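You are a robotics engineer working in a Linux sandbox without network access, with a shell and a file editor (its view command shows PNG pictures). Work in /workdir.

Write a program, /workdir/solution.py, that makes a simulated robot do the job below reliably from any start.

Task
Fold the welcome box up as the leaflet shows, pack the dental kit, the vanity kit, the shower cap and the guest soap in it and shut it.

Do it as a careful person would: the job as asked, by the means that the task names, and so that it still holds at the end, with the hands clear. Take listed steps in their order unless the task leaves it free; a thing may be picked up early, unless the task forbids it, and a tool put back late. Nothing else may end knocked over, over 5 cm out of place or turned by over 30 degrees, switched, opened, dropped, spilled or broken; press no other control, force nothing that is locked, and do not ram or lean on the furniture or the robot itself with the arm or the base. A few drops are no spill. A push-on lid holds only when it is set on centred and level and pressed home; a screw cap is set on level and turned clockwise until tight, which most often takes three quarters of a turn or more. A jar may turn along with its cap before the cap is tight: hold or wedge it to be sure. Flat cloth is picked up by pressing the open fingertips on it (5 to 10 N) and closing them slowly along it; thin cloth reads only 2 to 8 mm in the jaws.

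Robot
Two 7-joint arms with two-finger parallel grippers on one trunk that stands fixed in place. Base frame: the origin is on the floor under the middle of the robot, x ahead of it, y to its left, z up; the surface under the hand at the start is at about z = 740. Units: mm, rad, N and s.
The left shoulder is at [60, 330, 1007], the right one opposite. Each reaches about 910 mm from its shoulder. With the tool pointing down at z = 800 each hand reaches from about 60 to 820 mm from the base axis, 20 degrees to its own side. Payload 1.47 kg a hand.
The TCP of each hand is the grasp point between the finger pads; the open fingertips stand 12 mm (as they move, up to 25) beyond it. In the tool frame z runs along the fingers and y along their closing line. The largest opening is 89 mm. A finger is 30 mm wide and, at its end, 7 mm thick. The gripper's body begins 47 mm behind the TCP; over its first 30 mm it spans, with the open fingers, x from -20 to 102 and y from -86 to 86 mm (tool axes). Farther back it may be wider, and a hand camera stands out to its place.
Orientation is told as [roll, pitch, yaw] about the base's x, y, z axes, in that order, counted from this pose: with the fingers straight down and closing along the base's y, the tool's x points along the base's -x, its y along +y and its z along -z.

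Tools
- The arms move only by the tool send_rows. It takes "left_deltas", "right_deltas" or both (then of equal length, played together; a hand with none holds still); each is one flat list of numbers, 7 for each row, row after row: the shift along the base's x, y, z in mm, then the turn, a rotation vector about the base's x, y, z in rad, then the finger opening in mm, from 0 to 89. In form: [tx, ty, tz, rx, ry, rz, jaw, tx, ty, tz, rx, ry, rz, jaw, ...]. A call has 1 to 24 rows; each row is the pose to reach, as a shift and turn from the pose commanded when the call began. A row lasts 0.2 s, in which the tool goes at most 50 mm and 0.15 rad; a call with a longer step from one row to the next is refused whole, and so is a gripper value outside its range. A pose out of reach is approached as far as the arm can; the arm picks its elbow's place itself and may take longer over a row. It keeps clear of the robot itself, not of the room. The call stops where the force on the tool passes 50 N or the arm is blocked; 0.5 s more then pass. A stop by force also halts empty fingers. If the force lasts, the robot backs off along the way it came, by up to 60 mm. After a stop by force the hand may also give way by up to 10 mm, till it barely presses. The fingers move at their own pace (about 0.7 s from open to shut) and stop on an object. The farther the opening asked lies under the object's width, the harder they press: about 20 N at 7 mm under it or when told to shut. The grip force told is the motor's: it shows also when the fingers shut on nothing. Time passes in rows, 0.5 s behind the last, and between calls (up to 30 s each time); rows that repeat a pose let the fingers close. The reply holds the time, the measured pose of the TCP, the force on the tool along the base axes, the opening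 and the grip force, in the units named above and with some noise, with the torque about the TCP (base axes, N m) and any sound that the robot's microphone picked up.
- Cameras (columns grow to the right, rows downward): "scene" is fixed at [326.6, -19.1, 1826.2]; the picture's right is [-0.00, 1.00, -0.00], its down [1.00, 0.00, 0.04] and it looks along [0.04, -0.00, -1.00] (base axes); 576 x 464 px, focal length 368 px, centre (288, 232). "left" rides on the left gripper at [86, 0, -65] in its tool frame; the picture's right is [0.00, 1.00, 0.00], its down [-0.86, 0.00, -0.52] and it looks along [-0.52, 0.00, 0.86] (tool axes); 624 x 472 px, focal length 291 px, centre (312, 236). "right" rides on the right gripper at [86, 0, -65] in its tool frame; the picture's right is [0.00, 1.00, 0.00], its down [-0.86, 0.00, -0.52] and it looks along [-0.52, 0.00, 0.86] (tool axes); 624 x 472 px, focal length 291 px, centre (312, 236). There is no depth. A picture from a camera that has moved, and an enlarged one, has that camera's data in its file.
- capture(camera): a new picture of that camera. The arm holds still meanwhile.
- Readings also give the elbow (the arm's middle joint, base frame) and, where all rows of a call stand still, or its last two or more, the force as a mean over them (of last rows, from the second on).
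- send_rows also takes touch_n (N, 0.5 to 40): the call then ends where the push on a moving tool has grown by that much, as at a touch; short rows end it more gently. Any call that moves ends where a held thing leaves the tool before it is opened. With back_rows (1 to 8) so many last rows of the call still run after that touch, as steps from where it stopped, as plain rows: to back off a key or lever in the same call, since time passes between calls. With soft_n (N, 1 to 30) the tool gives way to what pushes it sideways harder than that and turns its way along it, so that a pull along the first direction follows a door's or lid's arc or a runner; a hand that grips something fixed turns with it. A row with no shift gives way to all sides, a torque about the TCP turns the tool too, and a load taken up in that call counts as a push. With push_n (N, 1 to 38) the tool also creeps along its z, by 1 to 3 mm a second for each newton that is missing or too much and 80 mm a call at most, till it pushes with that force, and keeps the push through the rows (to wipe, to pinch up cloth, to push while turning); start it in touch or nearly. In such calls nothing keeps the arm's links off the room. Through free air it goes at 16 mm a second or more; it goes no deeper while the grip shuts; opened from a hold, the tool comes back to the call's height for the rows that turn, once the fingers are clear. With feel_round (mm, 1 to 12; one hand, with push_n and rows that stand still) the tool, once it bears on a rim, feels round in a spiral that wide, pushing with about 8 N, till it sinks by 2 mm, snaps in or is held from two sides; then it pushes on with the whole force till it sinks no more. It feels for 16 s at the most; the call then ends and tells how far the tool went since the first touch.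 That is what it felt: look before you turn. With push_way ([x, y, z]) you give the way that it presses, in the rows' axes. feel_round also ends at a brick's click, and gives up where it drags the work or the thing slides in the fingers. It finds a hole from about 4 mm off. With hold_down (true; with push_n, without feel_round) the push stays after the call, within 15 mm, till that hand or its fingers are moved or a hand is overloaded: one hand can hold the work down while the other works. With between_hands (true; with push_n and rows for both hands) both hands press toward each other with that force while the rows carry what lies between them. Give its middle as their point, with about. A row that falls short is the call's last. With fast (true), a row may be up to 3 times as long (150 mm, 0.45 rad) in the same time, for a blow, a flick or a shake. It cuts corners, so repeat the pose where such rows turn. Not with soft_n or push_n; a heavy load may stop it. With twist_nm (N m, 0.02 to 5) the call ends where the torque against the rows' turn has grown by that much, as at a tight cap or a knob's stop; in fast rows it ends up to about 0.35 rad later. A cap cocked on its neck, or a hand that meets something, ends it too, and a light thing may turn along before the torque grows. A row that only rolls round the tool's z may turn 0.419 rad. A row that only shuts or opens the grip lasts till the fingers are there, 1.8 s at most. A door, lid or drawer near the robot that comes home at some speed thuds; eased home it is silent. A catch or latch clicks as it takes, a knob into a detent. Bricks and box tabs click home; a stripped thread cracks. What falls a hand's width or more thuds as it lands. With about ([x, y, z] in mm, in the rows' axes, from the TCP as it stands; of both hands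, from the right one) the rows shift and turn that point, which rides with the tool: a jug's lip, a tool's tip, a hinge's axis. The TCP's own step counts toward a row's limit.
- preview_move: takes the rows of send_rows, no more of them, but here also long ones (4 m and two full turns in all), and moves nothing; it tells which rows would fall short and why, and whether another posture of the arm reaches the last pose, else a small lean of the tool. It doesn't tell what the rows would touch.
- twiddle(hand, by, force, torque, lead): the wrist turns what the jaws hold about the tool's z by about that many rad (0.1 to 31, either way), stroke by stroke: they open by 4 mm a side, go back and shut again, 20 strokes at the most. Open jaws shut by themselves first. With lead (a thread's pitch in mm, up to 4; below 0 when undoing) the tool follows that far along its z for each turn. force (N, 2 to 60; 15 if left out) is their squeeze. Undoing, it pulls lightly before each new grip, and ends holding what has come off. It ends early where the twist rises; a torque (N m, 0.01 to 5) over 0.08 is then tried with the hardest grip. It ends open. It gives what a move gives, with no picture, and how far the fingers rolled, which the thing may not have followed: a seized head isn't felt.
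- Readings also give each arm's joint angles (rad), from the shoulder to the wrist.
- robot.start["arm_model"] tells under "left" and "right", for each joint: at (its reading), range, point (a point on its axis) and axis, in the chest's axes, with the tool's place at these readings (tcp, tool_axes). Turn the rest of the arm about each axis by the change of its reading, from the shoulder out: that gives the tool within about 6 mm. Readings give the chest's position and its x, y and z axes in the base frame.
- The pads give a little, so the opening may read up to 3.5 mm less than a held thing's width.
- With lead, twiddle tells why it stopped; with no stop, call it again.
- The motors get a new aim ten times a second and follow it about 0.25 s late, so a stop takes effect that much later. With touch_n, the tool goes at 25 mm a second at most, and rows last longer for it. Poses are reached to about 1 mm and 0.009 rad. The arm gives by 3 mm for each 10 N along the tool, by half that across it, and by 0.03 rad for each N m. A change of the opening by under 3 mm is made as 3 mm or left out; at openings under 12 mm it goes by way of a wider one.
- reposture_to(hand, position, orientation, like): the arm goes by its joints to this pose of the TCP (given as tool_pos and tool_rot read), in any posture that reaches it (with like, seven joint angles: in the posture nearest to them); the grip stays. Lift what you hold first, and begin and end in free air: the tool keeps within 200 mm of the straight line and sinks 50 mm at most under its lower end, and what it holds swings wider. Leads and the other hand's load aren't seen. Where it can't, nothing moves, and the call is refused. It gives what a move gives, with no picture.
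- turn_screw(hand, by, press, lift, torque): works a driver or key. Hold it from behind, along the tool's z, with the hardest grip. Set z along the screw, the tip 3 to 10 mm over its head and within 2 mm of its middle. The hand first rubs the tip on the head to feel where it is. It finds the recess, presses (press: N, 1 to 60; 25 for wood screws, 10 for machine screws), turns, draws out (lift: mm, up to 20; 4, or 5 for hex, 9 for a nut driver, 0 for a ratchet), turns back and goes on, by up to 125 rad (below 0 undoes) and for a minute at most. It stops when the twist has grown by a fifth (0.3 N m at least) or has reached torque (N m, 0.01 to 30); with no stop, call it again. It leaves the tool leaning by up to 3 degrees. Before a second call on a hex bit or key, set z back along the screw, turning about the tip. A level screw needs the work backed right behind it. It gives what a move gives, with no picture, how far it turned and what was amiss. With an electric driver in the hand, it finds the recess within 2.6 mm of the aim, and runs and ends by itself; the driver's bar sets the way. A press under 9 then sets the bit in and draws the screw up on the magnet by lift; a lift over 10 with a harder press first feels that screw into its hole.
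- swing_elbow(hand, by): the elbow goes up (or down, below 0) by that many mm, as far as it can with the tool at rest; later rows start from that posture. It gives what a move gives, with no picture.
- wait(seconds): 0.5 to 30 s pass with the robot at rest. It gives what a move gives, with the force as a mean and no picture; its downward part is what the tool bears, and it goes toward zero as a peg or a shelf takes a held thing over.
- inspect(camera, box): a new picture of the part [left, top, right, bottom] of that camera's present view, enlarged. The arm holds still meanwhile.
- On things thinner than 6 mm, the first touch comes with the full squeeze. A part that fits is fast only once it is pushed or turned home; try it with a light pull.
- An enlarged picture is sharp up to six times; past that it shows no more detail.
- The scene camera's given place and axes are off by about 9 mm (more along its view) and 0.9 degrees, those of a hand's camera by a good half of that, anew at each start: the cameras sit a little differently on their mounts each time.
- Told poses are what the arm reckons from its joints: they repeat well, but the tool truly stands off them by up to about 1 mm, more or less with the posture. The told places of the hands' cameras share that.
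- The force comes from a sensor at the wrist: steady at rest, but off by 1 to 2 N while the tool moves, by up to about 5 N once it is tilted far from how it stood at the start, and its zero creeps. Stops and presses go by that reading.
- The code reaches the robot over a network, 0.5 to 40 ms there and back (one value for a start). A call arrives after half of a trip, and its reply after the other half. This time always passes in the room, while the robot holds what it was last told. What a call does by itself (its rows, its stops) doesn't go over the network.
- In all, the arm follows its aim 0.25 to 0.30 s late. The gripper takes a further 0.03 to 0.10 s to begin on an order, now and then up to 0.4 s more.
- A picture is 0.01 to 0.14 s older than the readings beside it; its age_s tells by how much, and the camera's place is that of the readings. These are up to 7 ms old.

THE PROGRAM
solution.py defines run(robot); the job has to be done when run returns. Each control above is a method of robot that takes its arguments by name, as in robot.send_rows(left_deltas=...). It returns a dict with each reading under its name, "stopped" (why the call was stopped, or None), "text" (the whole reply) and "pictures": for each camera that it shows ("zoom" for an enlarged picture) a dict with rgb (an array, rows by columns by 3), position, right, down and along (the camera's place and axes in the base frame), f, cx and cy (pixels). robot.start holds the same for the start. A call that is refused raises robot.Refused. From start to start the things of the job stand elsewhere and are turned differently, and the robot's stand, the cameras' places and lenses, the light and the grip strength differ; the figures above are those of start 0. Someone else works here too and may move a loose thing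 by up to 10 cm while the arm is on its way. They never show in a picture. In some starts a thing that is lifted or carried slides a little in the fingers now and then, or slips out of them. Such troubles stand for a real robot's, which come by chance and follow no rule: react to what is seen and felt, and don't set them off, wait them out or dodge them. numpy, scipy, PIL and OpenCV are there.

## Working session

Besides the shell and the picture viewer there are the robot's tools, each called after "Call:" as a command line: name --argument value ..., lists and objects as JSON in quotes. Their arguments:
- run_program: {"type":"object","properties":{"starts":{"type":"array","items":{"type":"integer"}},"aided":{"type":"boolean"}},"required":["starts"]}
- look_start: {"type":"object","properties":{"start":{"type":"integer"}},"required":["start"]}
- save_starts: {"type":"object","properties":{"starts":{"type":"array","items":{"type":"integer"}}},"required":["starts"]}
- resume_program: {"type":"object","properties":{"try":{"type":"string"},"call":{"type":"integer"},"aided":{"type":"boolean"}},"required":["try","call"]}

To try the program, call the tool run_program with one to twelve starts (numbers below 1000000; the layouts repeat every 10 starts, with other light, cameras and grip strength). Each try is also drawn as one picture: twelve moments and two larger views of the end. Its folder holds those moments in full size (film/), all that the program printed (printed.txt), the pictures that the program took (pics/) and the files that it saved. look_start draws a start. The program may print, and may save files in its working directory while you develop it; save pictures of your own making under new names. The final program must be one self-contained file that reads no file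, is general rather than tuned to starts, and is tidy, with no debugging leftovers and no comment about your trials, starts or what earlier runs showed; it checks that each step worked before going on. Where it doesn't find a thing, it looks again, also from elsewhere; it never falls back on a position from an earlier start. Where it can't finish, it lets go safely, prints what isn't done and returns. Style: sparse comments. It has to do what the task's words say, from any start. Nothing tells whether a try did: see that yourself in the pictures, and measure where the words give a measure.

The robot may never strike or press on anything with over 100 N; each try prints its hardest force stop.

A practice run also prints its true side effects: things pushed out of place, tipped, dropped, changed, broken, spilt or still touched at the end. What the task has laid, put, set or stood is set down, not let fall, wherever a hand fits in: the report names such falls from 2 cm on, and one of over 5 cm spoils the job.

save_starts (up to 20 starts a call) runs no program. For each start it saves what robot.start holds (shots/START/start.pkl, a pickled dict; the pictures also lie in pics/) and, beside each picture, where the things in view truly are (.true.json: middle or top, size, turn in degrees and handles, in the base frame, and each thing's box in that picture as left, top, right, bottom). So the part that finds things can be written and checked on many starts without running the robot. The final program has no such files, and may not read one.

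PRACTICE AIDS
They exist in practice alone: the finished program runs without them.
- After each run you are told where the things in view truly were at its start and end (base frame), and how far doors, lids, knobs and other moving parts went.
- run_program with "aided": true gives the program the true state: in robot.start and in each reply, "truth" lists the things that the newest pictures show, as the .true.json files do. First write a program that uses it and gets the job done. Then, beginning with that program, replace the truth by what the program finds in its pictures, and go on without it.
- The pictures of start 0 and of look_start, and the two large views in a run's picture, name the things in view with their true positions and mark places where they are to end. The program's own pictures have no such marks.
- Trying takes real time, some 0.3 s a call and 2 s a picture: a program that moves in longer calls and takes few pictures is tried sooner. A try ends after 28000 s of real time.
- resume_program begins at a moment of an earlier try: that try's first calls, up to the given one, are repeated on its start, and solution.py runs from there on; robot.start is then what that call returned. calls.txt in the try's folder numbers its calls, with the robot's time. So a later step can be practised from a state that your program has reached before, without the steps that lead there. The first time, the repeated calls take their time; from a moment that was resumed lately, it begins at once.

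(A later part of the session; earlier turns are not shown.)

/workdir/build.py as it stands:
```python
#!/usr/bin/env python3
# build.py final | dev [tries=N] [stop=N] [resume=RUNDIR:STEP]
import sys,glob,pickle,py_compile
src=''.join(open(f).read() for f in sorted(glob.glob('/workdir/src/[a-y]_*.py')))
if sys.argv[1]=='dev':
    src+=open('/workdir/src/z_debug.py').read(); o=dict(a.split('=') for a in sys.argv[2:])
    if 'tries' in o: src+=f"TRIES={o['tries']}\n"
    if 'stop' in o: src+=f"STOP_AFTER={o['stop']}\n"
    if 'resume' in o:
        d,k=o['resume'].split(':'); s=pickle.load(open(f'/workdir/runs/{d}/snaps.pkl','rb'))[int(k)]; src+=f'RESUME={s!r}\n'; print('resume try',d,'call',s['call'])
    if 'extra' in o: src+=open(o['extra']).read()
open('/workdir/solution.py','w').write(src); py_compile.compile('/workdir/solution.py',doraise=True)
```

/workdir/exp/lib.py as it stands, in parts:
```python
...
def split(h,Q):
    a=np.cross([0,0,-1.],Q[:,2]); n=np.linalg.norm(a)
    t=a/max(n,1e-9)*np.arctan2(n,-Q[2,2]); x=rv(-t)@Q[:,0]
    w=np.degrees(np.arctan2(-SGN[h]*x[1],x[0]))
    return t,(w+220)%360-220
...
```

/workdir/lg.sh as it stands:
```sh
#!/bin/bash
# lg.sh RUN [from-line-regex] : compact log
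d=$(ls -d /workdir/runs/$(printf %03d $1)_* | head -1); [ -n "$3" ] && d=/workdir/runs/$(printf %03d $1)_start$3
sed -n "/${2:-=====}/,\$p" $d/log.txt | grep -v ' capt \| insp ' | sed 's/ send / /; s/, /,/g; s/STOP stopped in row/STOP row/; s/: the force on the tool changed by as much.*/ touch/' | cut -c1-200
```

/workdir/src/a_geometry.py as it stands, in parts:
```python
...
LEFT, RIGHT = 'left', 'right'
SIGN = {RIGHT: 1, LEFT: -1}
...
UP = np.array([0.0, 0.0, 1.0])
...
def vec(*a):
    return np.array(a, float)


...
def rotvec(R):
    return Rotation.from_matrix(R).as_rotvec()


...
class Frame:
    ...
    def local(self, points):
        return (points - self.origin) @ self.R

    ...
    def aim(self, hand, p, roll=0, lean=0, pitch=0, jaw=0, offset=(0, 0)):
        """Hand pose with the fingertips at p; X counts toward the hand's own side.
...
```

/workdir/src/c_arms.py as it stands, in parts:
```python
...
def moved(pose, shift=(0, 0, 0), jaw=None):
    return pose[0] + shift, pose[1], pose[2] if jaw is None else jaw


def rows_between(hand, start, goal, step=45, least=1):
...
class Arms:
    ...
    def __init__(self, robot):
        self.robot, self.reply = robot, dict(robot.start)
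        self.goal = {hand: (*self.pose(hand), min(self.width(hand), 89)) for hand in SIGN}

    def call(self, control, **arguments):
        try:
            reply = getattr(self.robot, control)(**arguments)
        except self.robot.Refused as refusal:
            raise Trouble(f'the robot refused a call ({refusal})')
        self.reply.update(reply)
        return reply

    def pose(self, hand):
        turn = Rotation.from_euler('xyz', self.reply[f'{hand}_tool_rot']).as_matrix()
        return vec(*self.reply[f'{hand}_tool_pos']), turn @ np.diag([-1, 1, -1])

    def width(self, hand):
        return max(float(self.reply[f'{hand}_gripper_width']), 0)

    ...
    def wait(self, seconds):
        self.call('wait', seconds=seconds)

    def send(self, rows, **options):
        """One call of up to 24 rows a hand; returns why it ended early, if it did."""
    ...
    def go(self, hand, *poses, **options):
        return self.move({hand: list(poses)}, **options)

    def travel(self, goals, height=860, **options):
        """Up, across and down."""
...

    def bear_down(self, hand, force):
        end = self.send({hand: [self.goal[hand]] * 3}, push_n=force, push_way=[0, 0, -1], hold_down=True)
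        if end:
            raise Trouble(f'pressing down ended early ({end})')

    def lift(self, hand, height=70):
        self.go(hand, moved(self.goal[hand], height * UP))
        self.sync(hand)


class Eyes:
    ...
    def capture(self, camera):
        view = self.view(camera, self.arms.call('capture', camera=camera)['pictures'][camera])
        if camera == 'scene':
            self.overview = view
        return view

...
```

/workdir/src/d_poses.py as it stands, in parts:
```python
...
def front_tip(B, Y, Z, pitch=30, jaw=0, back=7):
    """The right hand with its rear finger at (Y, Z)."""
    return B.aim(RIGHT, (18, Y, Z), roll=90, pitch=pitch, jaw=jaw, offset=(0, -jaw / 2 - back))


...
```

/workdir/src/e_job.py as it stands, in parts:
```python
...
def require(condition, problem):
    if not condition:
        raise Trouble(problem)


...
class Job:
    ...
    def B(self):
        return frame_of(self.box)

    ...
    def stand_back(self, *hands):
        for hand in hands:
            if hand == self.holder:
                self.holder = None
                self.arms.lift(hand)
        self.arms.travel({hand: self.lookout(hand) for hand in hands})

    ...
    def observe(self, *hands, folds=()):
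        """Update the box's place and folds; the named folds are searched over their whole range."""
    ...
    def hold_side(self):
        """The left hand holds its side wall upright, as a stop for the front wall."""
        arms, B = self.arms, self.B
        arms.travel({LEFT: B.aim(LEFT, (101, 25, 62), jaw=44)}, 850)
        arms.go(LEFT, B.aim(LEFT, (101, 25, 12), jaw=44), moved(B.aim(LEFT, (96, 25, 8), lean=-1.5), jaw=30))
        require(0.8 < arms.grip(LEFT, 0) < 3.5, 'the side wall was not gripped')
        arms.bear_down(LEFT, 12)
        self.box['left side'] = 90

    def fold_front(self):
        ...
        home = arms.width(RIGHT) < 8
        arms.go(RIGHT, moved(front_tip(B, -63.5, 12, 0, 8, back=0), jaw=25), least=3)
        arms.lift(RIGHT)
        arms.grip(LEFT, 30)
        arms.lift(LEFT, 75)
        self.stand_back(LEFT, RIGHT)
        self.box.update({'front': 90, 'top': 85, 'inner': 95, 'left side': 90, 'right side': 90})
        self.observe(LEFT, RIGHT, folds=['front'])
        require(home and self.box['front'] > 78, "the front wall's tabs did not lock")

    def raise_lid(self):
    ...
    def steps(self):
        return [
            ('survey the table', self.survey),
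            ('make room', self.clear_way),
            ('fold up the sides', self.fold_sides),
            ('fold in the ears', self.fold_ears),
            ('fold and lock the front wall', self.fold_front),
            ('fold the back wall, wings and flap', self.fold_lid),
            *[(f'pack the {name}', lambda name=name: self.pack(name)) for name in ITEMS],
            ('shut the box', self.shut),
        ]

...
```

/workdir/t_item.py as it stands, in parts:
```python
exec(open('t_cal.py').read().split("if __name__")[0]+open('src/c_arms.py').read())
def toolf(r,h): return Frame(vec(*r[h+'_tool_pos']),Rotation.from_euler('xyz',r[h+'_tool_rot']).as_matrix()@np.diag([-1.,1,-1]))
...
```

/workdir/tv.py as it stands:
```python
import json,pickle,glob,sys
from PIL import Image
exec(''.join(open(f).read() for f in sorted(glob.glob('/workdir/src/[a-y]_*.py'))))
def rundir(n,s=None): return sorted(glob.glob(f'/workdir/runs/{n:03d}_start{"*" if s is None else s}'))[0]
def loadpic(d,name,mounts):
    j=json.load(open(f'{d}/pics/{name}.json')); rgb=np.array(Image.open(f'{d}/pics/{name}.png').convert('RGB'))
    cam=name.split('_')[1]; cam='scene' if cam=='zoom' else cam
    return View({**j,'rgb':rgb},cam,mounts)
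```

```bash
cd /workdir && ./lg.sh 42
```

```text
===== 6 pack the dental kit call 203
204 343.0 carry/pick |r [654,-293,831] F=[0.0,0.0,0.0] w=88.8 bac=35 fla=54 RS=89 RW=99 RBE=91 LS=89 LW=104 LFE=90 LBE=91
   ITEM dental kit right ([652.94,-293.25,129.81,0.83,1.0],[-0.1,-0.3,-0.2,0.0])
206 344.5 carry/pick |r [654,-293,790] F=[-0.1,-0.2,0.2] w=54.0 RFE=90
207 346.6 carry/pick |r [654,-293,774] F=[0.0,-0.3,0.3] w=54.0  STOP row 5 (right hand) touch
208 347.6 pick/grip |r [654,-293,774] F=[0.0,-0.3,0.3] w=54.0 
209 348.6 pick/lift |r [654,-292,833] F=[-0.1,-0.2,-0.1] w=54.0 
210 349.7 carry/pick |r [653,-295,833] F=[-0.1,-0.2,-0.4] w=88.8 
   ITEM dental kit right ([735.5,-306.99,130.78,0.46,1.0],[0.5,0.0,-0.2,0.0])
212 351.4 carry/pick |r [735,-308,832] F=[0.0,-0.1,0.0] w=88.8 
   ITEM dental kit right ([735.56,-306.32,130.81,0.81,1.0],[0.6,0.7,-0.2,0.0])
214 352.9 carry/pick |r [735,-307,790] F=[0.1,0.1,-0.2] w=54.0 
215 354.5 carry/pick |r [735,-307,772] F=[0.0,0.0,0.0] w=54.0 
216 355.9 pick/grip |r [735,-307,772] F=[0.0,0.1,-0.1] w=29.5 
217 359.8 pack/carry |r [529,0,844] F=[-0.1,-0.4,0.0] w=29.5 fro=90 top=76 inn=103
   INHAND dental kit [0.0,0.0,0.0] ([-0.7,-0.5,0.9],0)
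219 361.3 pack/carry |r [529,-1,783] F=[-0.4,0.1,-0.4] w=29.5 
220 363.5 pack/carry |r [528,0,774] F=[-0.1,-0.1,0.2] w=29.5  STOP row 8 (right hand) touch
221 364.7 carry/grip |r [529,-1,773] F=[-0.2,0.0,0.0] w=37.2 
222 365.6 carry/lift |r [528,-1,844] F=[0.0,0.0,-0.1] w=37.2 
223 366.4 _run_code/pack |r [529,-1,873] F=[-0.3,-0.2,-0.1] w=88.8 
   ITEM dental kit right ([529.05,-1.05,95.17,0.96,1.0],[1.1,-0.1,0.2,0.0])
225 368.8 pack/stand_back |r [522,-254,961] F=[0.1,-0.1,0.1] w=88.8 
===== 7 pack the vanity kit call 225
226 373.6 carry/pick |r [534,-318,830] F=[-0.2,-0.1,0.1] w=88.8 
   ITEM vanity kit right ([532.01,-318.2,62.53,0.98,1.0],[0.0,0.8,-0.5,0.0])
228 375.1 carry/pick |r [533,-318,788] F=[-0.2,-0.4,0.1] w=66.0 
229 376.7 carry/pick |r [533,-318,770] F=[-0.4,-0.1,-0.1] w=66.0 
230 378.1 pick/grip |r [533,-318,770] F=[0.0,-0.1,0.3] w=41.5 
231 383.5 pack/carry |r [498,-136,842] F=[-0.4,-0.1,-0.1] w=41.5 
232 384.7 pack/carry |r [481,-36,842] F=[-0.1,0.0,0.1] w=41.5 
   INHAND vanity kit [-0.1,1.5,-0.3] ([-0.1,0.2,0.5],0)
234 386.1 pack/carry |r [482,-39,782] F=[-0.2,-0.2,-0.1] w=41.5 
235 388.4 pack/carry |r [482,-38,772] F=[-0.5,-0.2,0.4] w=41.5  STOP row 9 (right hand) touch
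236 389.6 carry/grip |r [482,-38,772] F=[-0.2,-0.3,0.3] w=48.7 
237 390.6 carry/lift |r [481,-37,843] F=[-0.1,-0.1,0.0] w=48.7 
238 391.3 _run_code/pack |r [481,-38,873] F=[-0.6,0.0,0.0] w=88.8 
   ITEM vanity kit right ([481.73,-36.47,95.01,0.97,0.97],[0.7,1.5,0.0,0.0])
240 393.6 pack/stand_back |r [522,-255,962] F=[-0.3,0.2,-0.2] w=88.8 
===== 8 pack the shower cap call 240
241 396.4 carry/pick |l [701,259,830] F=[-0.2,0.1,-0.3] w=88.8 
   ITEM shower cap left ([701.42,258.46,27.64,0.95,1.0],[0.4,0.5,-0.4,0.0])
243 397.9 carry/pick |l [701,259,789] F=[-0.2,0.1,0.0] w=67.7 
244 399.4 carry/pick |l [701,259,770] F=[-0.3,0.1,0.0] w=67.7 
245 400.8 pick/grip |l [701,259,770] F=[-0.2,0.1,0.0] w=43.2 
246 405.2 pack/carry |l [481,-36,842] F=[-0.2,0.3,-0.2] w=43.2 
   INHAND shower cap [0.1,-1.4,-0.3] ([0.2,-0.7,0.2],0)
248 406.5 pack/carry |l [481,-35,800] F=[-0.1,0.1,-0.2] w=43.2 
249 408.7 pack/carry |l [481,-35,790] F=[-0.2,0.0,0.5] w=43.2  STOP row 9 (left hand) touch
250 409.9 carry/grip |l [481,-35,790] F=[-0.3,0.2,0.1] w=50.9 
251 410.9 carry/lift |l [480,-35,843] F=[-0.3,0.0,-0.3] w=50.9 
252 412.2 _run_code/pack |l [480,-35,872] F=[-0.2,0.0,-0.2] w=88.8 
   ITEM shower cap left ([480.83,-35.97,94.7,0.98,0.87],[-0.2,-1.0,-0.3,0.0])
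254 414.8 pack/stand_back |l [522,257,961] F=[-0.4,0.9,-0.1] w=88.8 
===== 9 pack the guest soap call 254
255 418.1 carry/pick |l [525,242,830] F=[-0.1,0.0,-0.1] w=88.8 
   ITEM guest soap left ([526.67,242.09,1.66,0.97,1.0],[0.7,0.1,0.7,0.0])
257 419.7 carry/pick |l [526,242,788] F=[-0.2,0.0,-0.1] w=64.1 
258 421.2 carry/pick |l [527,242,770] F=[-0.1,0.3,-0.2] w=64.1 
259 422.6 pick/grip |l [526,242,770] F=[-0.2,0.3,0.0] w=40.1 
260 427.4 pack/carry |l [473,40,843] F=[-0.4,0.1,-0.5] w=40.1 
   INHAND guest soap [0.1,-1.4,-0.1] ([-0.3,-0.8,0.9],0)
262 428.8 pack/carry |l [473,41,782] F=[-0.5,-0.2,-0.3] w=40.1 
263 431.2 pack/carry |l [473,42,772] F=[-0.3,0.0,0.2] w=40.1  STOP row 9 (left hand) touch
264 432.6 carry/grip |l [473,42,772] F=[-0.2,0.2,-0.2] w=47.3 
265 434.4 carry/lift |l [473,42,841] F=[-0.2,0.2,0.0] w=47.3 
266 435.7 _run_code/pack |l [474,42,871] F=[-0.2,0.1,-0.1] w=88.8 
   ITEM guest soap left ([473.71,39.71,95.67,0.98,0.77],[0.7,-1.3,-0.3,0.0])
268 438.0 pack/stand_back |l [522,254,961] F=[-0.2,0.2,0.1] w=88.8 
===== 10 shut the box call 268
   OBS [492.2,-3.8,-84.9] err [0.5,0.2,0.0] top=87/76 bac=34/nan fla=53/54 RBE=100/91
272 441.5 _run_code/shut |l [409,81,856] F=[-0.3,0.1,0.1] w=31.9 
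273 442.7 _run_code/shut |l [420,52,792] F=[-0.4,-0.1,0.0] w=31.9 
274 444.1 shut/grip |l [420,53,792] F=[-0.6,0.2,0.0] w=6.5 
275 449.6 _run_code/shut |r [643,-68,887] F=[0.1,-1.3,0.5] w=0.0 bac=67 lid=3
276 450.6 _run_code/shut |r [614,-71,898] F=[0.2,-0.9,0.2] w=0.0 bac=77 lid=5
277 453.8 _run_code/shut |r [509,-80,909] F=[1.8,-1.5,3.0] w=43.7 lid=26 fla=80
278 454.8 _run_code/shut |l [412,52,793] F=[-0.1,0.1,-0.2] w=24.5 
279 456.2 _run_code/shut |l [359,146,883] F=[-0.3,0.0,-0.2] w=24.5 bac=90
280 458.2 _run_code/shut |r [453,-84,854] F=[-0.4,-1.2,1.4] w=43.2 lid=62 fla=78
281 461.5 _run_code/shut |l [576,15,789] F=[0.9,1.0,-0.6] w=0.0 lid=64 fla=74
282 462.5 _run_code/shut |r [452,-85,847] F=[-1.2,-1.0,1.7] w=38.9 bac=88 lid=68 fla=86
283 463.5 _run_code/shut |r [452,-85,841] F=[-1.8,-1.9,1.6] w=32.9 bac=86 lid=72 fla=102
284 464.4 _run_code/shut |r [449,-86,833] F=[-1.8,-2.1,1.3] w=32.9 lid=76 RBE=89 LBE=89
285 465.4 _run_code/shut |r [448,-86,828] F=[-2.5,-1.9,1.9] w=30.7 lid=78
286 467.5 _run_code/shut |r [442,-84,830] F=[-0.2,-1.0,0.8] w=49.7 lid=82 fla=94
287 469.1 _run_code/shut |r [451,-184,855] F=[-0.2,-0.5,0.5] w=49.7 
288 471.9 _run_code/shut |l [461,6,840] F=[-0.4,0.1,-0.1] w=0.0 
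289 474.5 _run_code/shut |l [461,8,817] F=[-0.2,-0.6,1.0] w=0.0 bac=88 lid=94 fla=86
290 478.0 wait shut/wait 
291 479.4 _run_code/shut |l [461,8,834] F=[-0.3,0.2,-0.3] w=0.0 
292 484.8 shut/stand_back |r [508,-241,962] F=[-0.4,-0.2,0.1] w=88.8 |l [522,254,961] F=[-0.5,0.1,-0.2] w=88.8 
293 486.4 shut/stand_back |r [522,-255,962] F=[-0.2,0.0,0.1] w=88.8 
   OBS [488.1,-4.8,-84.1] err [0.2,0.5,-0.1] top=88/77 lid=94/94 fla=88/86 RW=90/99 RBE=100/90 LW=90/103
END {'fro': 90,'top': 77,'inn': 102,'bac': 88,'lid': 94,'fla': 86,'RS': 90,'RW': 99,'RBE': 90,'LS': 90,'LW': 103,'LBE': 90} {'dental kit': ([1.0,40.0,11.0],0),'vanity kit': ([34.0,-14.0,11.0],0),'show
```

```bash
cd /workdir && grep -il "click\|thud\|sound\|heard" runs/*/printed.txt runs/*/log.txt; grep -ih "click\|thud\|sound\|heard" runs/*/printed.txt | cut -c1-200 | head; ls runs/042_start1; grep -n "" runs/041_start1/calls.txt | sed -n '155,162p'
```

```text
runs/031_start1/printed.txt
NOTE heard thud
TEXT heard: thud
calls.txt
film
film.png
log.txt
obs.pkl
pics
printed.txt
snaps.pkl
solution.py
155:155 253.9 s send_rows
156:156 255.2 s send_rows
157:157 256.1 s send_rows
158:158 257.5 s send_rows
159:159 259.1 s send_rows
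160:160 260.5 s send_rows
161:161 261.5 s send_rows
162:162 262.9 s send_rows
```

View /workdir/runs/042_start1/film.png

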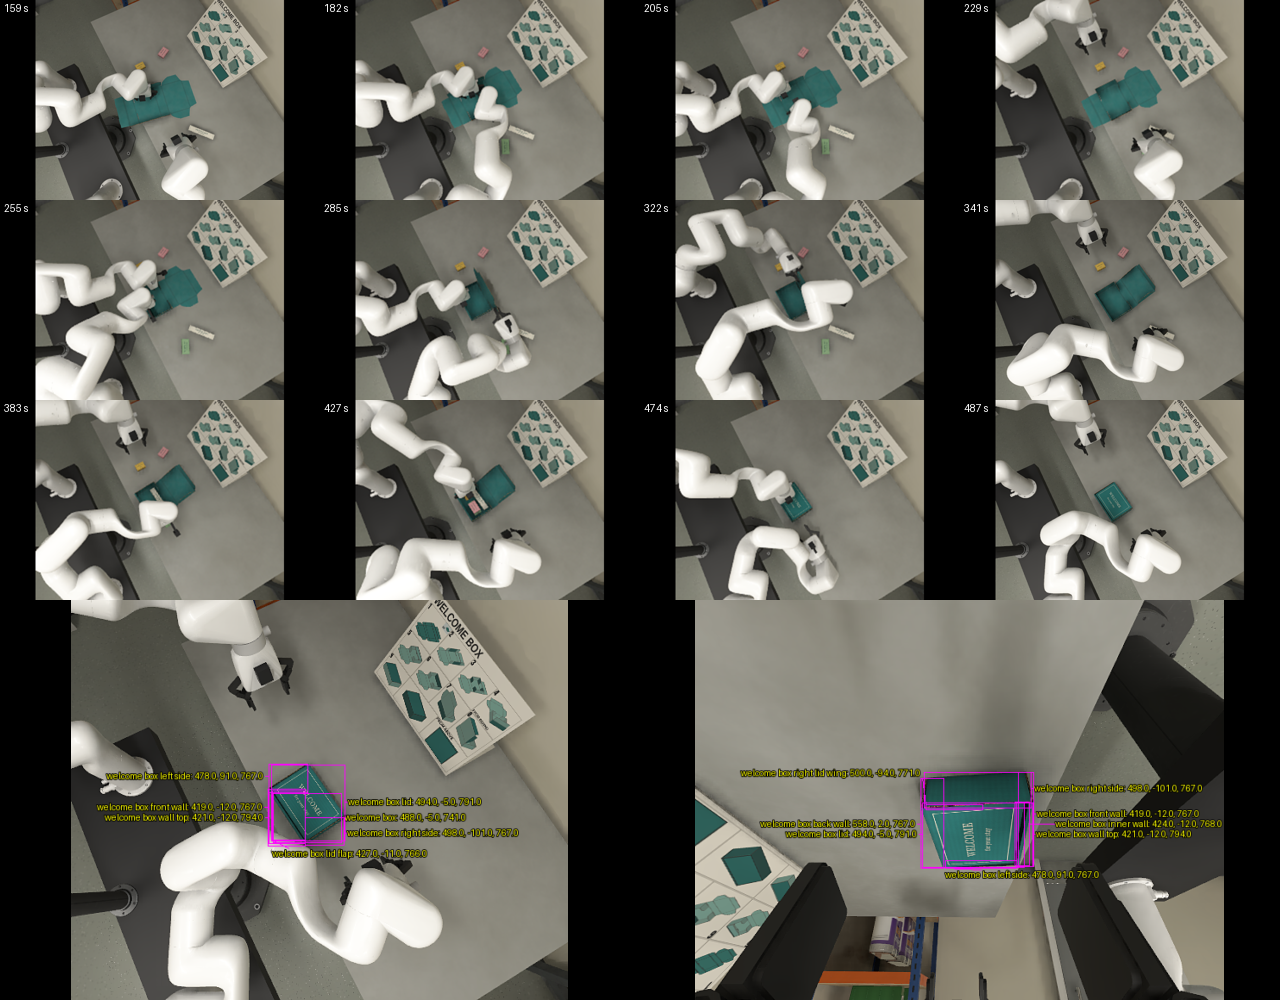

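View /workdir/tmp/leaf.png

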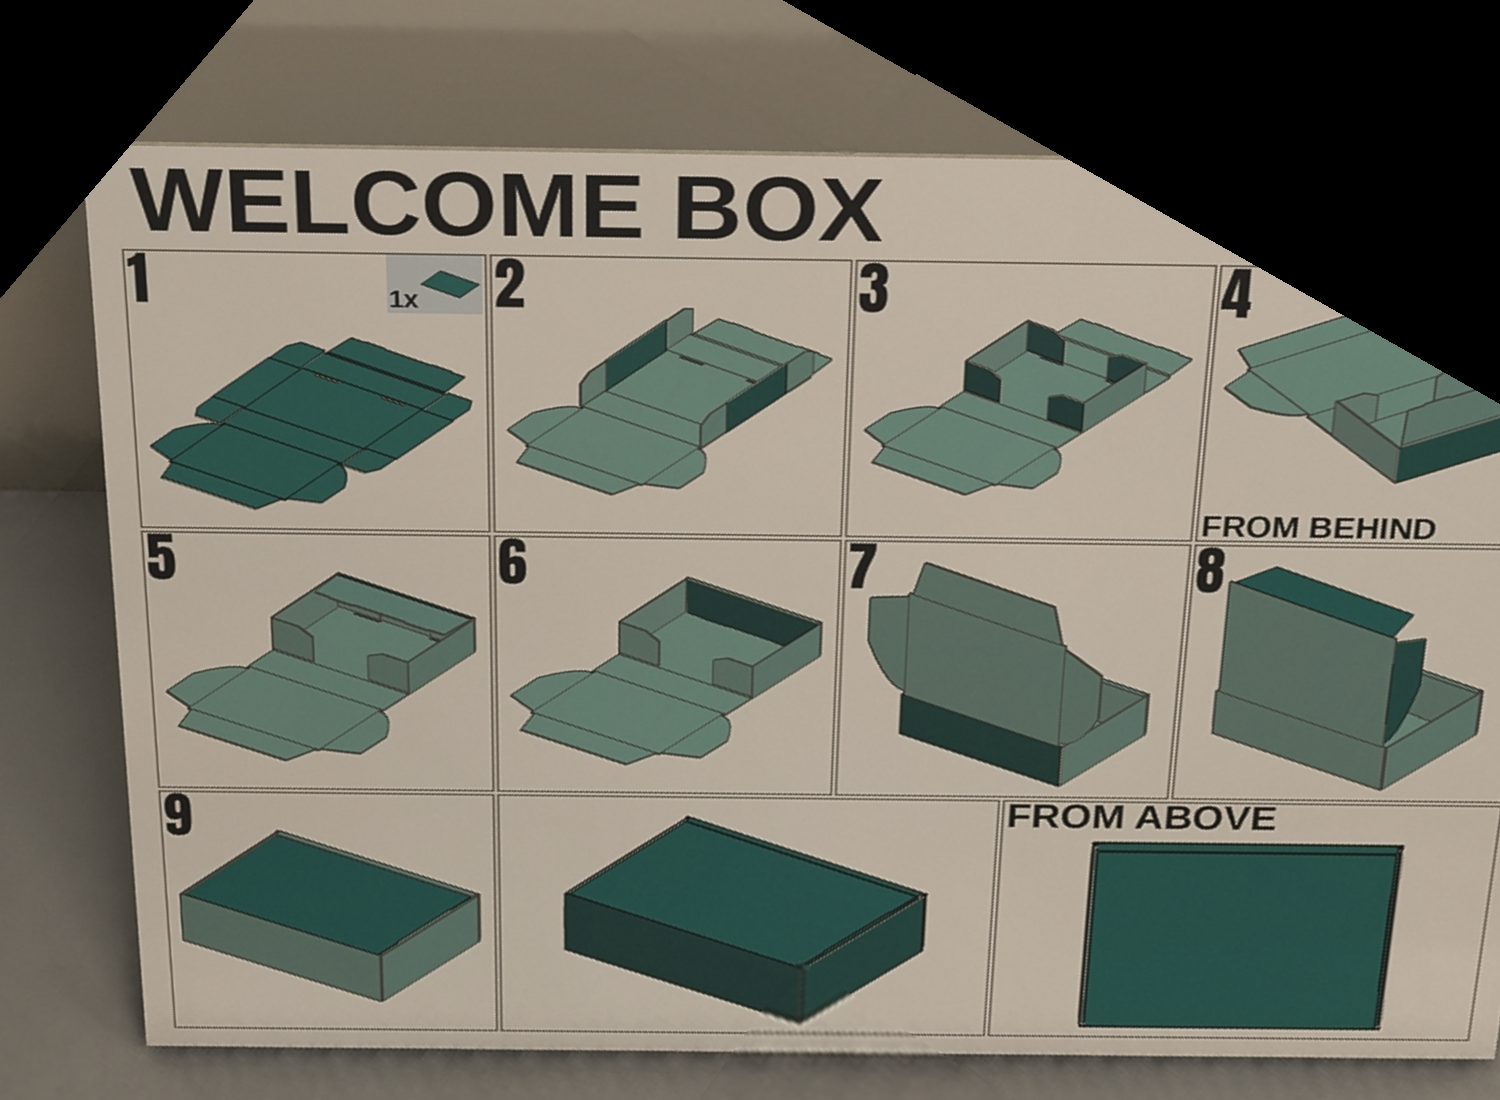

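```bash
cd /workdir && cat > tmp/x.py <<'E'
def run(robot):
    job=Job(robot); a=job.arms; job.box.update(x=498.7,y=3.8,yaw=-89.9); B=job.B
    a.goal[RIGHT]=(*a.pose(RIGHT),25); a.goal[LEFT]=(*a.pose(LEFT),0)
    def sh(t=''):
        r=a.reply; T={x['name'].replace('welcome box ',''):x for x in r.get('truth',[])}
        print(t,r['clock'],np.round(B.local(vec(*r['right_tool_pos'])),1),r['right_contact_force'],r['right_gripper_width'],r['stopped'],[l for l in r['text'].split('\n') if 'heard' in l],{k:(T[k]['now'],T[k]['centre']) for k in ('front wall','wall top','inner wall') if k in T})
    job.eyes.capture(RIGHT); sh()
    top=lambda Z,X=18: B.aim(RIGHT,(X,-67,Z),roll=90)
    a.go(RIGHT,top(70),top(60)); sh()
    a.go(RIGHT,top(50),step=2,touch_n=3); sh('touch')
    for f in (8,15,25):
        a.send({RIGHT:[a.goal[RIGHT]]*5},push_n=f,push_way=[0,0,-1]); sh(f'push {f}')
    a.wait(4); sh('wait')
    a.lift(RIGHT,30); sh('up'); a.wait(10); sh('wait')
    a.go(RIGHT,B.aim(RIGHT,(60,10,90),roll=0,pitch=-10,jaw=89)); job.eyes.capture(RIGHT)
E
./build.py dev extra=tmp/x.py
```

```text
(no output)
```

Call:
resume_program --try "041_start1" --call 161 --aided true

```text
start 1: the program crashed; ended at 262 s after 2 calls; force stops 0; side effects: amenity left side is still touched; picture: runs/043_start1/film.png
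truly, at the start (base frame, mm): welcome box middle [532.0, -36.0, 741.0], turned -99.0 degrees; dental kit middle [653.0, -293.0, 749.0], turned -50.0 degrees; welcome box inside top [533.0, -37.0, 742.0], turned -99.0 degrees; vanity kit middle [532.0, -319.0, 749.0], turned 63.0 degrees; shower cap middle [671.0, 208.0, 749.0], turned -153.0 degrees; guest soap middle [515.0, 182.0, 749.0], turned 1.0 degrees; welcome box right front ear middle [418.0, -142.0, 741.0], turned to -0.0 degrees (shut 90.0, open 0.0); welcome box right side middle [514.0, -157.0, 741.0], turned to 0.0 degrees (shut 90.0, open 0.0); welcome box right back ear middle [608.0, -171.0, 741.0], turned to 0.0 degrees (shut 90.0, open 0.0); welcome box left front ear middle [455.0, 99.0, 741.0], turned to -0.0 degrees (shut 90.0, open 0.0); welcome box front wall middle [438.0, -22.0, 741.0], turned to -0.0 degrees (shut 90.0, open 0.0); welcome box wall top middle [410.0, -18.0, 741.0], turned to -0.0 degrees (shut 90.0, open 0.0); welcome box inner wall middle [382.0, -13.0, 741.0], turned to -0.0 degrees (shut 90.0, open 0.0); welcome box left side middle [551.0, 84.0, 741.0], turned to 0.0 degrees (shut 90.0, open 0.0); welcome box back wall middle [627.0, -51.0, 741.0], turned to -0.0 degrees (shut 90.0, open 0.0); welcome box right lid wing middle [704.0, -177.0, 741.0], turned to 0.0 degrees (shut 90.0, open 0.0)
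truly, at the end (base frame, mm): welcome box middle [500.0, 4.0, 741.0], turned -90.0 degrees; dental kit middle [653.0, -293.0, 749.0], turned -50.0 degrees; welcome box inside top [501.0, 4.0, 742.0], turned -90.0 degrees; vanity kit middle [532.0, -319.0, 749.0], turned 63.0 degrees; shower cap middle [701.0, 258.0, 749.0], turned -152.0 degrees; guest soap middle [526.0, 242.0, 749.0], turned 1.0 degrees; welcome box left side middle [500.0, 100.0, 767.0], turned to 91.5 degrees (shut 90.0, open 0.0); welcome box left back ear middle [567.0, 72.0, 766.0], turned to 91.2 degrees (shut 90.0, open 0.0); welcome box wall top middle [432.0, 4.0, 794.0], turned to 75.3 degrees (shut 90.0, open 0.0); welcome box inner wall middle [435.0, 4.0, 769.0], turned to 103.7 degrees (shut 90.0, open 0.0); welcome box front wall middle [430.0, 4.0, 767.0], turned to 89.6 degrees (shut 90.0, open 0.0); welcome box right front ear middle [432.0, -63.0, 767.0], turned to 89.6 degrees (shut 90.0, open 0.0); welcome box left front ear middle [433.0, 70.0, 766.0], turned to 89.6 degrees (shut 90.0, open 0.0); welcome box back wall middle [596.0, 4.0, 741.0], turned to 0.0 degrees (shut 90.0, open 0.0); welcome box right side middle [500.0, -92.0, 767.0], turned to 88.7 degrees (shut 90.0, open 0.0); welcome box right back ear middle [567.0, -65.0, 767.0], turned to 91.0 degrees (shut 90.0, open 0.0)
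truly, parts that move: welcome box right front ear turns from 90 (shut) to 0 (open) degrees: -0 at the start, -0.9 to 159.5 on the way, 89.6 at the end; welcome box right side turns from 90 (shut) to 0 (open) degrees: 0 at the start, 0 to 91.5 on the way, 88.7 at the end; welcome box right back ear turns from 90 (shut) to 0 (open) degrees: 0 at the start, -0.9 to 158.5 on the way, 91 at the end; welcome box left front ear turns from 90 (shut) to 0 (open) degrees: -0 at the start, -0.6 to 160 on the way, 89.6 at the end; welcome box front wall turns from 90 (shut) to 0 (open) degrees: -0 at the start, -0 to 90.6 on the way, 89.6 at the end; welcome box wall top turns from 90 (shut) to 0 (open) degrees: -0 at the start, -0 to 90.7 on the way, 75.3 at the end; welcome box inner wall turns from 90 (shut) to 0 (open) degrees: -0 at the start, -0 to 107 on the way, 103.7 at the end; welcome box left side turns from 90 (shut) to 0 (open) degrees: 0 at the start, 0 to 91.5 on the way, 91.5 at the end
 261.5 [ 17.9 -68.8 108.1] [-0.3, -0.2, -0.2] 24.7 None [] {'front wall': (89.6, [430.0, 4.0, 767.0]), 'wall top': (75.3, [432.0, 4.0, 794.0]), 'inner wall': (103.7, [435.0, 4.0, 769.0])}
Traceback (most recent call last):
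  File "solution.py", line 1363, in run
    a.go(RIGHT,top(70),top(60)); sh()
    ~~~~^^^^^^^^^^^^^^^^^^^^^^^
  File "solution.py", line 565, in go
    return self.move({hand: list(poses)}, **options)
           ~~~~~~~~~^^^^^^^^^^^^^^^^^^^^^^^^^^^^^^^^
  File "solution.py", line 559, in move
    raise Trouble(f'a move ended early ({end})')
<run_path>.Trouble: a move ended early (right hand out of reach, approached as far as the arm can)
```

```bash
cd /workdir && cat runs/043_start1/log.txt | cut -c1-400
```

```text
1 261.5 capt _run_code/capture
2 262.3 send _run_module_as_main/_run_code |r [432, -14, 843] F=[-0.1, -0.1, 0.0] w=0.0 fro=90 top=75 inn=104 RS=89 RFE=90 RBE=91 LS=92 LFE=90 LBE=91 NOTE right hand out of reach, approached as far as the arm can row 1 (row 1: the arm would meet the other arm; short by 9.0 mm and 0.0 rad)
```

```bash
cd /workdir && sed -i 's/job.box.update(x=498.7,y=3.8,yaw=-89.9)/job.box.update(x=500.2,y=0,yaw=-89.5)/; s/a.goal\[RIGHT\]=(\*a.pose(RIGHT),25); a.goal\[LEFT\]=(\*a.pose(LEFT),0)/pass/; s/a.go(RIGHT,top(70),top(60)); sh()/a.travel({RIGHT:top(60)}); sh()/' tmp/x.py && ./build.py dev extra=tmp/x.py
```

```text
(no output)
```

Call:
resume_program --try "041_start1" --call 164 --aided true

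```text
start 1: the program ran to its end; ended at 295 s after 11 calls; force stops 0; side effects: none; picture: runs/044_start1/film.png
truly, at the start (base frame, mm): welcome box middle [532.0, -36.0, 741.0], turned -99.0 degrees; dental kit middle [653.0, -293.0, 749.0], turned -50.0 degrees; welcome box inside top [533.0, -37.0, 742.0], turned -99.0 degrees; vanity kit middle [532.0, -319.0, 749.0], turned 63.0 degrees; shower cap middle [671.0, 208.0, 749.0], turned -153.0 degrees; guest soap middle [515.0, 182.0, 749.0], turned 1.0 degrees; welcome box right front ear middle [418.0, -142.0, 741.0], turned to -0.0 degrees (shut 90.0, open 0.0); welcome box right side middle [514.0, -157.0, 741.0], turned to 0.0 degrees (shut 90.0, open 0.0); welcome box right back ear middle [608.0, -171.0, 741.0], turned to 0.0 degrees (shut 90.0, open 0.0); welcome box left front ear middle [455.0, 99.0, 741.0], turned to -0.0 degrees (shut 90.0, open 0.0); welcome box front wall middle [438.0, -22.0, 741.0], turned to -0.0 degrees (shut 90.0, open 0.0); welcome box wall top middle [410.0, -18.0, 741.0], turned to -0.0 degrees (shut 90.0, open 0.0); welcome box inner wall middle [382.0, -13.0, 741.0], turned to -0.0 degrees (shut 90.0, open 0.0); welcome box left side middle [551.0, 84.0, 741.0], turned to 0.0 degrees (shut 90.0, open 0.0); welcome box back wall middle [627.0, -51.0, 741.0], turned to -0.0 degrees (shut 90.0, open 0.0); welcome box right lid wing middle [704.0, -177.0, 741.0], turned to 0.0 degrees (shut 90.0, open 0.0)
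truly, at the end (base frame, mm): welcome box middle [500.0, 0.0, 741.0], turned -90.0 degrees; dental kit middle [653.0, -293.0, 749.0], turned -50.0 degrees; welcome box inside top [502.0, 0.0, 742.0], turned -90.0 degrees; vanity kit middle [532.0, -319.0, 749.0], turned 63.0 degrees; shower cap middle [701.0, 258.0, 749.0], turned -152.0 degrees; guest soap middle [526.0, 242.0, 749.0], turned 1.0 degrees; welcome box right side middle [501.0, -96.0, 767.0], turned to 89.2 degrees (shut 90.0, open 0.0); welcome box right back ear middle [568.0, -68.0, 767.0], turned to 91.0 degrees (shut 90.0, open 0.0); welcome box right front ear middle [433.0, -68.0, 767.0], turned to 89.6 degrees (shut 90.0, open 0.0); welcome box wall top middle [433.0, -1.0, 793.0], turned to 89.2 degrees (shut 90.0, open 0.0); welcome box inner wall middle [436.0, -1.0, 767.0], turned to 90.0 degrees (shut 90.0, open 0.0); welcome box front wall middle [431.0, -1.0, 767.0], turned to 89.5 degrees (shut 90.0, open 0.0); welcome box back wall middle [596.0, 1.0, 741.0], turned to -0.0 degrees (shut 90.0, open 0.0); welcome box left back ear middle [567.0, 69.0, 767.0], turned to 91.2 degrees (shut 90.0, open 0.0); welcome box left front ear middle [433.0, 67.0, 767.0], turned to 89.6 degrees (shut 90.0, open 0.0); welcome box left side middle [500.0, 96.0, 767.0], turned to 89.2 degrees (shut 90.0, open 0.0)
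truly, parts that move: welcome box right front ear turns from 90 (shut) to 0 (open) degrees: -0 at the start, -0 to 89.6 on the way, 89.6 at the end; welcome box right side turns from 90 (shut) to 0 (open) degrees: 0 at the start, 0 to 89.2 on the way, 89.2 at the end; welcome box right back ear turns from 90 (shut) to 0 (open) degrees: 0 at the start, 0 to 91 on the way, 91 at the end; welcome box left front ear turns from 90 (shut) to 0 (open) degrees: -0 at the start, -0 to 90.9 on the way, 89.6 at the end; welcome box front wall turns from 90 (shut) to 0 (open) degrees: -0 at the start, -0 to 90.6 on the way, 89.5 at the end; welcome box wall top turns from 90 (shut) to 0 (open) degrees: -0 at the start, -0 to 89.2 on the way, 89.2 at the end; welcome box inner wall turns from 90 (shut) to 0 (open) degrees: -0 at the start, -0 to 103.7 on the way, 90 at the end; welcome box left side turns from 90 (shut) to 0 (open) degrees: 0 at the start, 0 to 91.5 on the way, 89.2 at the end
 267.6 [254.1  27.1 220.9] [-0.1, -0.1, 0.0] 88.8 None [] {'front wall': (89.6, [430.0, -1.0, 767.0]), 'wall top': (75.3, [432.0, -1.0, 794.0]), 'inner wall': (103.7, [435.0, -1.0, 769.0])}
 269.8 [ 17.5 -67.5  84.1] [-0.3, -0.5, -0.1] 0.0 None [] {'front wall': (89.6, [430.0, -1.0, 767.0]), 'wall top': (75.3, [432.0, -1.0, 794.0]), 'inner wall': (103.7, [435.0, -1.0, 769.0])}
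touch 271.4 [ 17.8 -67.2  79.2] [-0.2, 0.0, 0.0] 0.0 stopped in row 5 (right hand): the force on the tool changed by as much as was asked; the commanded pose now lies on the row's line, as far along as the tool got [] {'front wall': (89.5, [430.0, -1.0, 767.0]), 'wall top': (82.0, [432.0, -1.0, 793.0]), 'inner wall': (97.1, [435.0, -1.0, 768.0])}
push 8 273.0 [ 17.6 -66.2  78.5] [-0.6, -0.9, 6.0] 0.0 None ['heard: click, click'] {'front wall': (90.3, [431.0, -1.0, 767.0]), 'wall top': (87.1, [433.0, -1.0, 793.0]), 'inner wall': (92.1, [436.0, -1.0, 768.0])}
push 15 274.6 [ 17.6 -65.8  78.3] [-3.9, -3.3, 14.9] 0.0 None [] {'front wall': (90.5, [431.0, -1.0, 767.0]), 'wall top': (87.1, [433.0, -1.0, 793.0]), 'inner wall': (92.1, [436.0, -1.0, 768.0])}
push 25 276.1 [ 17.5 -65.7  78.1] [-7.6, -5.7, 24.2] 0.0 None [] {'front wall': (90.6, [431.0, -1.0, 767.0]), 'wall top': (89.0, [434.0, 0.0, 793.0]), 'inner wall': (90.2, [436.0, 0.0, 767.0])}
wait 280.7 [ 17.3 -65.6  78.1] [-7.1, -5.4, 24.0] 0.0 None [] {'front wall': (90.6, [431.0, 0.0, 767.0]), 'wall top': (89.2, [434.0, 0.0, 793.0]), 'inner wall': (90.0, [436.0, 0.0, 767.0])}
up 281.4 [ 18.5 -67.7  96.1] [-0.5, 0.0, 0.0] 0.0 None [] {'front wall': (89.5, [431.0, -1.0, 767.0]), 'wall top': (89.2, [433.0, -1.0, 793.0]), 'inner wall': (90.0, [436.0, -1.0, 767.0])}
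wait 292.0 [ 18.4 -67.5  96.4] [-0.3, -0.1, 0.1] 0.0 None [] {'front wall': (89.5, [431.0, -1.0, 767.0]), 'wall top': (89.2, [433.0, -1.0, 793.0]), 'inner wall': (90.0, [436.0, -1.0, 767.0])}
```

```bash
cd /workdir && cat > tmp/x.py <<'E'
def run(robot):
    job=Job(robot); a=job.arms; job.box.update(x=498.7,y=3.8,yaw=-89.9); B=job.B
    def prev(goals):
        paths={h:[r for p,q in zip([a.goal[h]]+g,g) for r in rows_between(h,p,q,45)] for h,g in goals.items()}
        d={}
        n=max(map(len,goals.values()))
        for h,g in goals.items():
            P,Q,_=a.goal[h]; g=(g+g[-1:]*n)[:n]
            d[h+'_deltas']=[float(x) for p,q,j in g for x in (*(p-P),*rotvec(q@Q.T),j)]
        return robot.preview_move(**d)
    for pitch in (0,-12,-20):
        hold=B.aim(LEFT,(96,25,8),lean=-1.5,pitch=pitch)
        a.travel({LEFT:moved(hold,60*UP)},850)
        for Z in (10,80):
            r=prev({LEFT:[hold],RIGHT:[B.aim(RIGHT,(X,-59.5,Z),roll=90,jaw=12) for X in (150,60,40,30,20,10,0,-10,-20,-30,-40,-50,-60,-70)]})
            print(pitch,Z,r['text'][:330].replace('\n',' '))
E
./build.py dev extra=tmp/x.py
```

```text
(no output)
```

Call:
resume_program --try "041_start1" --call 141 --aided true

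```text
start 1: the program ran to its end; ended at 237 s after 9 calls; force stops 0; side effects: none; picture: runs/045_start1/film.png
truly, at the start (base frame, mm): welcome box middle [532.0, -36.0, 741.0], turned -99.0 degrees; dental kit middle [653.0, -293.0, 749.0], turned -50.0 degrees; welcome box inside top [533.0, -37.0, 742.0], turned -99.0 degrees; vanity kit middle [532.0, -319.0, 749.0], turned 63.0 degrees; shower cap middle [671.0, 208.0, 749.0], turned -153.0 degrees; guest soap middle [515.0, 182.0, 749.0], turned 1.0 degrees; welcome box right front ear middle [418.0, -142.0, 741.0], turned to -0.0 degrees (shut 90.0, open 0.0); welcome box right side middle [514.0, -157.0, 741.0], turned to 0.0 degrees (shut 90.0, open 0.0); welcome box right back ear middle [608.0, -171.0, 741.0], turned to 0.0 degrees (shut 90.0, open 0.0); welcome box left front ear middle [455.0, 99.0, 741.0], turned to -0.0 degrees (shut 90.0, open 0.0); welcome box front wall middle [438.0, -22.0, 741.0], turned to -0.0 degrees (shut 90.0, open 0.0); welcome box wall top middle [410.0, -18.0, 741.0], turned to -0.0 degrees (shut 90.0, open 0.0); welcome box inner wall middle [382.0, -13.0, 741.0], turned to -0.0 degrees (shut 90.0, open 0.0); welcome box left side middle [551.0, 84.0, 741.0], turned to 0.0 degrees (shut 90.0, open 0.0); welcome box back wall middle [627.0, -51.0, 741.0], turned to -0.0 degrees (shut 90.0, open 0.0); welcome box right lid wing middle [704.0, -177.0, 741.0], turned to 0.0 degrees (shut 90.0, open 0.0)
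truly, at the end (base frame, mm): welcome box middle [496.0, 4.0, 741.0], turned -90.0 degrees; dental kit middle [653.0, -293.0, 749.0], turned -50.0 degrees; welcome box inside top [497.0, 4.0, 742.0], turned -90.0 degrees; vanity kit middle [532.0, -319.0, 749.0], turned 63.0 degrees; shower cap middle [701.0, 258.0, 749.0], turned -152.0 degrees; guest soap middle [526.0, 242.0, 749.0], turned 1.0 degrees; welcome box left back ear middle [563.0, 78.0, 772.0], turned to 91.3 degrees (shut 90.0, open 0.0); welcome box left side middle [496.0, 105.0, 767.0], turned to 79.1 degrees (shut 90.0, open 0.0); welcome box left front ear middle [430.0, 77.0, 772.0], turned to 91.1 degrees (shut 90.0, open 0.0); welcome box back wall middle [592.0, 4.0, 741.0], turned to -0.0 degrees (shut 90.0, open 0.0); welcome box left lid wing middle [688.0, 116.0, 741.0], turned to 0.0 degrees (shut 90.0, open 0.0); welcome box right back ear middle [562.0, -70.0, 772.0], turned to 91.1 degrees (shut 90.0, open 0.0); welcome box front wall middle [400.0, 5.0, 741.0], turned to 0.0 degrees (shut 90.0, open 0.0); welcome box lid middle [684.0, 3.0, 741.0], turned to 0.0 degrees (shut 90.0, open 0.0); welcome box right front ear middle [429.0, -68.0, 772.0], turned to 90.7 degrees (shut 90.0, open 0.0); welcome box wall top middle [372.0, 5.0, 741.0], turned to -0.0 degrees (shut 90.0, open 0.0)
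truly, parts that move: welcome box right front ear turns from 90 (shut) to 0 (open) degrees: -0 at the start, -0.9 to 159.5 on the way, 90.7 at the end; welcome box right side turns from 90 (shut) to 0 (open) degrees: 0 at the start, 0 to 82.4 on the way, 78 at the end; welcome box right back ear turns from 90 (shut) to 0 (open) degrees: 0 at the start, -0.9 to 158.5 on the way, 91.1 at the end; welcome box left front ear turns from 90 (shut) to 0 (open) degrees: -0 at the start, -0.6 to 160 on the way, 91.1 at the end; welcome box front wall turns from 90 (shut) to 0 (open) degrees: -0 at the start, -0 to 0.1 on the way, 0 at the end; welcome box wall top turns from 90 (shut) to 0 (open) degrees: -0 at the start, -0 to -0 on the way, -0 at the end; welcome box inner wall turns from 90 (shut) to 0 (open) degrees: -0 at the start, -0 to -0 on the way, -0 at the end; welcome box left side turns from 90 (shut) to 0 (open) degrees: 0 at the start, 0 to 82.5 on the way, 79.1 at the end
0 10 right hand would fall short: row 6, 7, 8, 9, 10, 11, 12, 13, 14 (row 6: the arm would meet the other arm; short by 8.0 mm and 0.0 rad; no clear posture reaches the last pose from here; it does with the tool turned by [0.0, -0.262, 0.0] rad about the base axes)
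0 80 right hand would fall short: row 6, 7, 8, 9, 10, 11, 12, 13, 14 (row 6: the arm would meet the other arm; short by 9.0 mm and 0.0 rad; no clear posture reaches the last pose from here; it does with the tool turned by [0.0, -0.524, 0.0] rad about the base axes)
-12 10 right hand would fall short: row 9, 10, 11, 12, 13, 14 (row 9: the arm would meet the other arm; short by 6.0 mm and 0.0 rad; another posture of the arm reaches the last pose)
-12 80 right hand would fall short: row 9, 10, 11, 12, 13, 14 (row 9: the arm would meet the other arm; short by 6.0 mm and 0.0 rad; no clear posture reaches the last pose from here; it does with the tool turned by [0.262, 0.0, 0.0] rad about the base axes)
-20 10 right hand would fall short: row 14 (row 14: the arm would meet the other arm; short by 13.0 mm and 0.0 rad; another posture of the arm reaches the last pose)
-20 80 right hand would fall short: row 7, 8, 9, 10, 11, 12, 13, 14 (row 7: the arm would meet the other arm; short by 5.0 mm and 0.0 rad; no clear posture reaches the last pose from here; it does with the tool turned by [0.262, 0.0, 0.0] rad about the base axes)
```

```bash
cd /workdir && python3 - <<'E'
p='src/c_arms.py'; s=open(p).read()
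s=s.replace("""        self.goal = {hand: (*self.pose(hand), min(self.width(hand), 89)) for hand in SIGN}
""","""        self.goal = {hand: (*self.pose(hand), min(self.width(hand), 89)) for hand in SIGN}
        self.clicks = 0
""")
s=s.replace("""        self.reply.update(reply)
        return reply""","""        self.reply.update(reply)
        self.clicks += str(reply.get('heard')).count('click')
        return reply""")
s=s.replace("""    def bear_down(self, hand, force):
        end = self.send({hand: [self.goal[hand]] * 3}, push_n=force, push_way=[0, 0, -1], hold_down=True)""",
"""    def bear_down(self, hand, force, keep=True):
        end = self.send({hand: [self.goal[hand]] * (3 if keep else 5)},
                        push_n=force, push_way=[0, 0, -1], hold_down=keep)""")
open(p,'w').write(s)
p='src/d_poses.py'; s=open(p).read()
s=s.replace("B.aim(RIGHT, (18, Y, Z), roll=90, pitch=pitch","B.aim(RIGHT, (26, Y, Z), roll=90, pitch=pitch")
open(p,'w').write(s)
p='src/e_job.py'; s=open(p).read()
s=s.replace("""        arms.travel({LEFT: B.aim(LEFT, (101, 25, 62), jaw=44)}, 850)
        arms.go(LEFT, B.aim(LEFT, (101, 25, 12), jaw=44), moved(B.aim(LEFT, (96, 25, 8), lean=-1.5), jaw=30))
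""","""        arms.travel({LEFT: B.aim(LEFT, (101, 25, 66), pitch=-12, jaw=44)}, 850)
        arms.go(LEFT, B.aim(LEFT, (101, 15, 13), pitch=-12, jaw=44),
                moved(B.aim(LEFT, (96, 15, 10), lean=-1.5, pitch=-12), jaw=30))
""")
s=s.replace("""        require(home and self.box['front'] > 78, "the front wall's tabs did not lock")
""","""        require(home and self.box['front'] > 78, 'the front wall did not stay folded')

    def lock_tabs(self):
        \"\"\"Press the front wall's top until both tabs have clicked into the floor.\"\"\"
        arms = self.arms
        for X, force in ((10, 25), (52, 36), (-52, 36)):
            B = self.B
            arms.travel({RIGHT: B.aim(RIGHT, (X, -67.5, 62), roll=90)})
            require(arms.go(RIGHT, B.aim(RIGHT, (X, -67.5, 48), roll=90), step=2, touch_n=3),
                    "the front wall's top was not felt")
            arms.bear_down(RIGHT, 10, keep=False)
            arms.bear_down(RIGHT, force, keep=False)
            arms.lift(RIGHT, 30)
            if arms.clicks >= 2:
                break
        self.stand_back(RIGHT)
        self.box.update(top=90, inner=90)
        self.observe(LEFT, RIGHT)
        require(arms.clicks >= 2, 'the tabs did not click')
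""")
s=s.replace("""            ('fold and lock the front wall', self.fold_front),
""","""            ('fold the front wall', self.fold_front),
            ('lock its tabs', self.lock_tabs),
""")
open(p,'w').write(s)
E
./build.py dev
```

```text
(no output)
```

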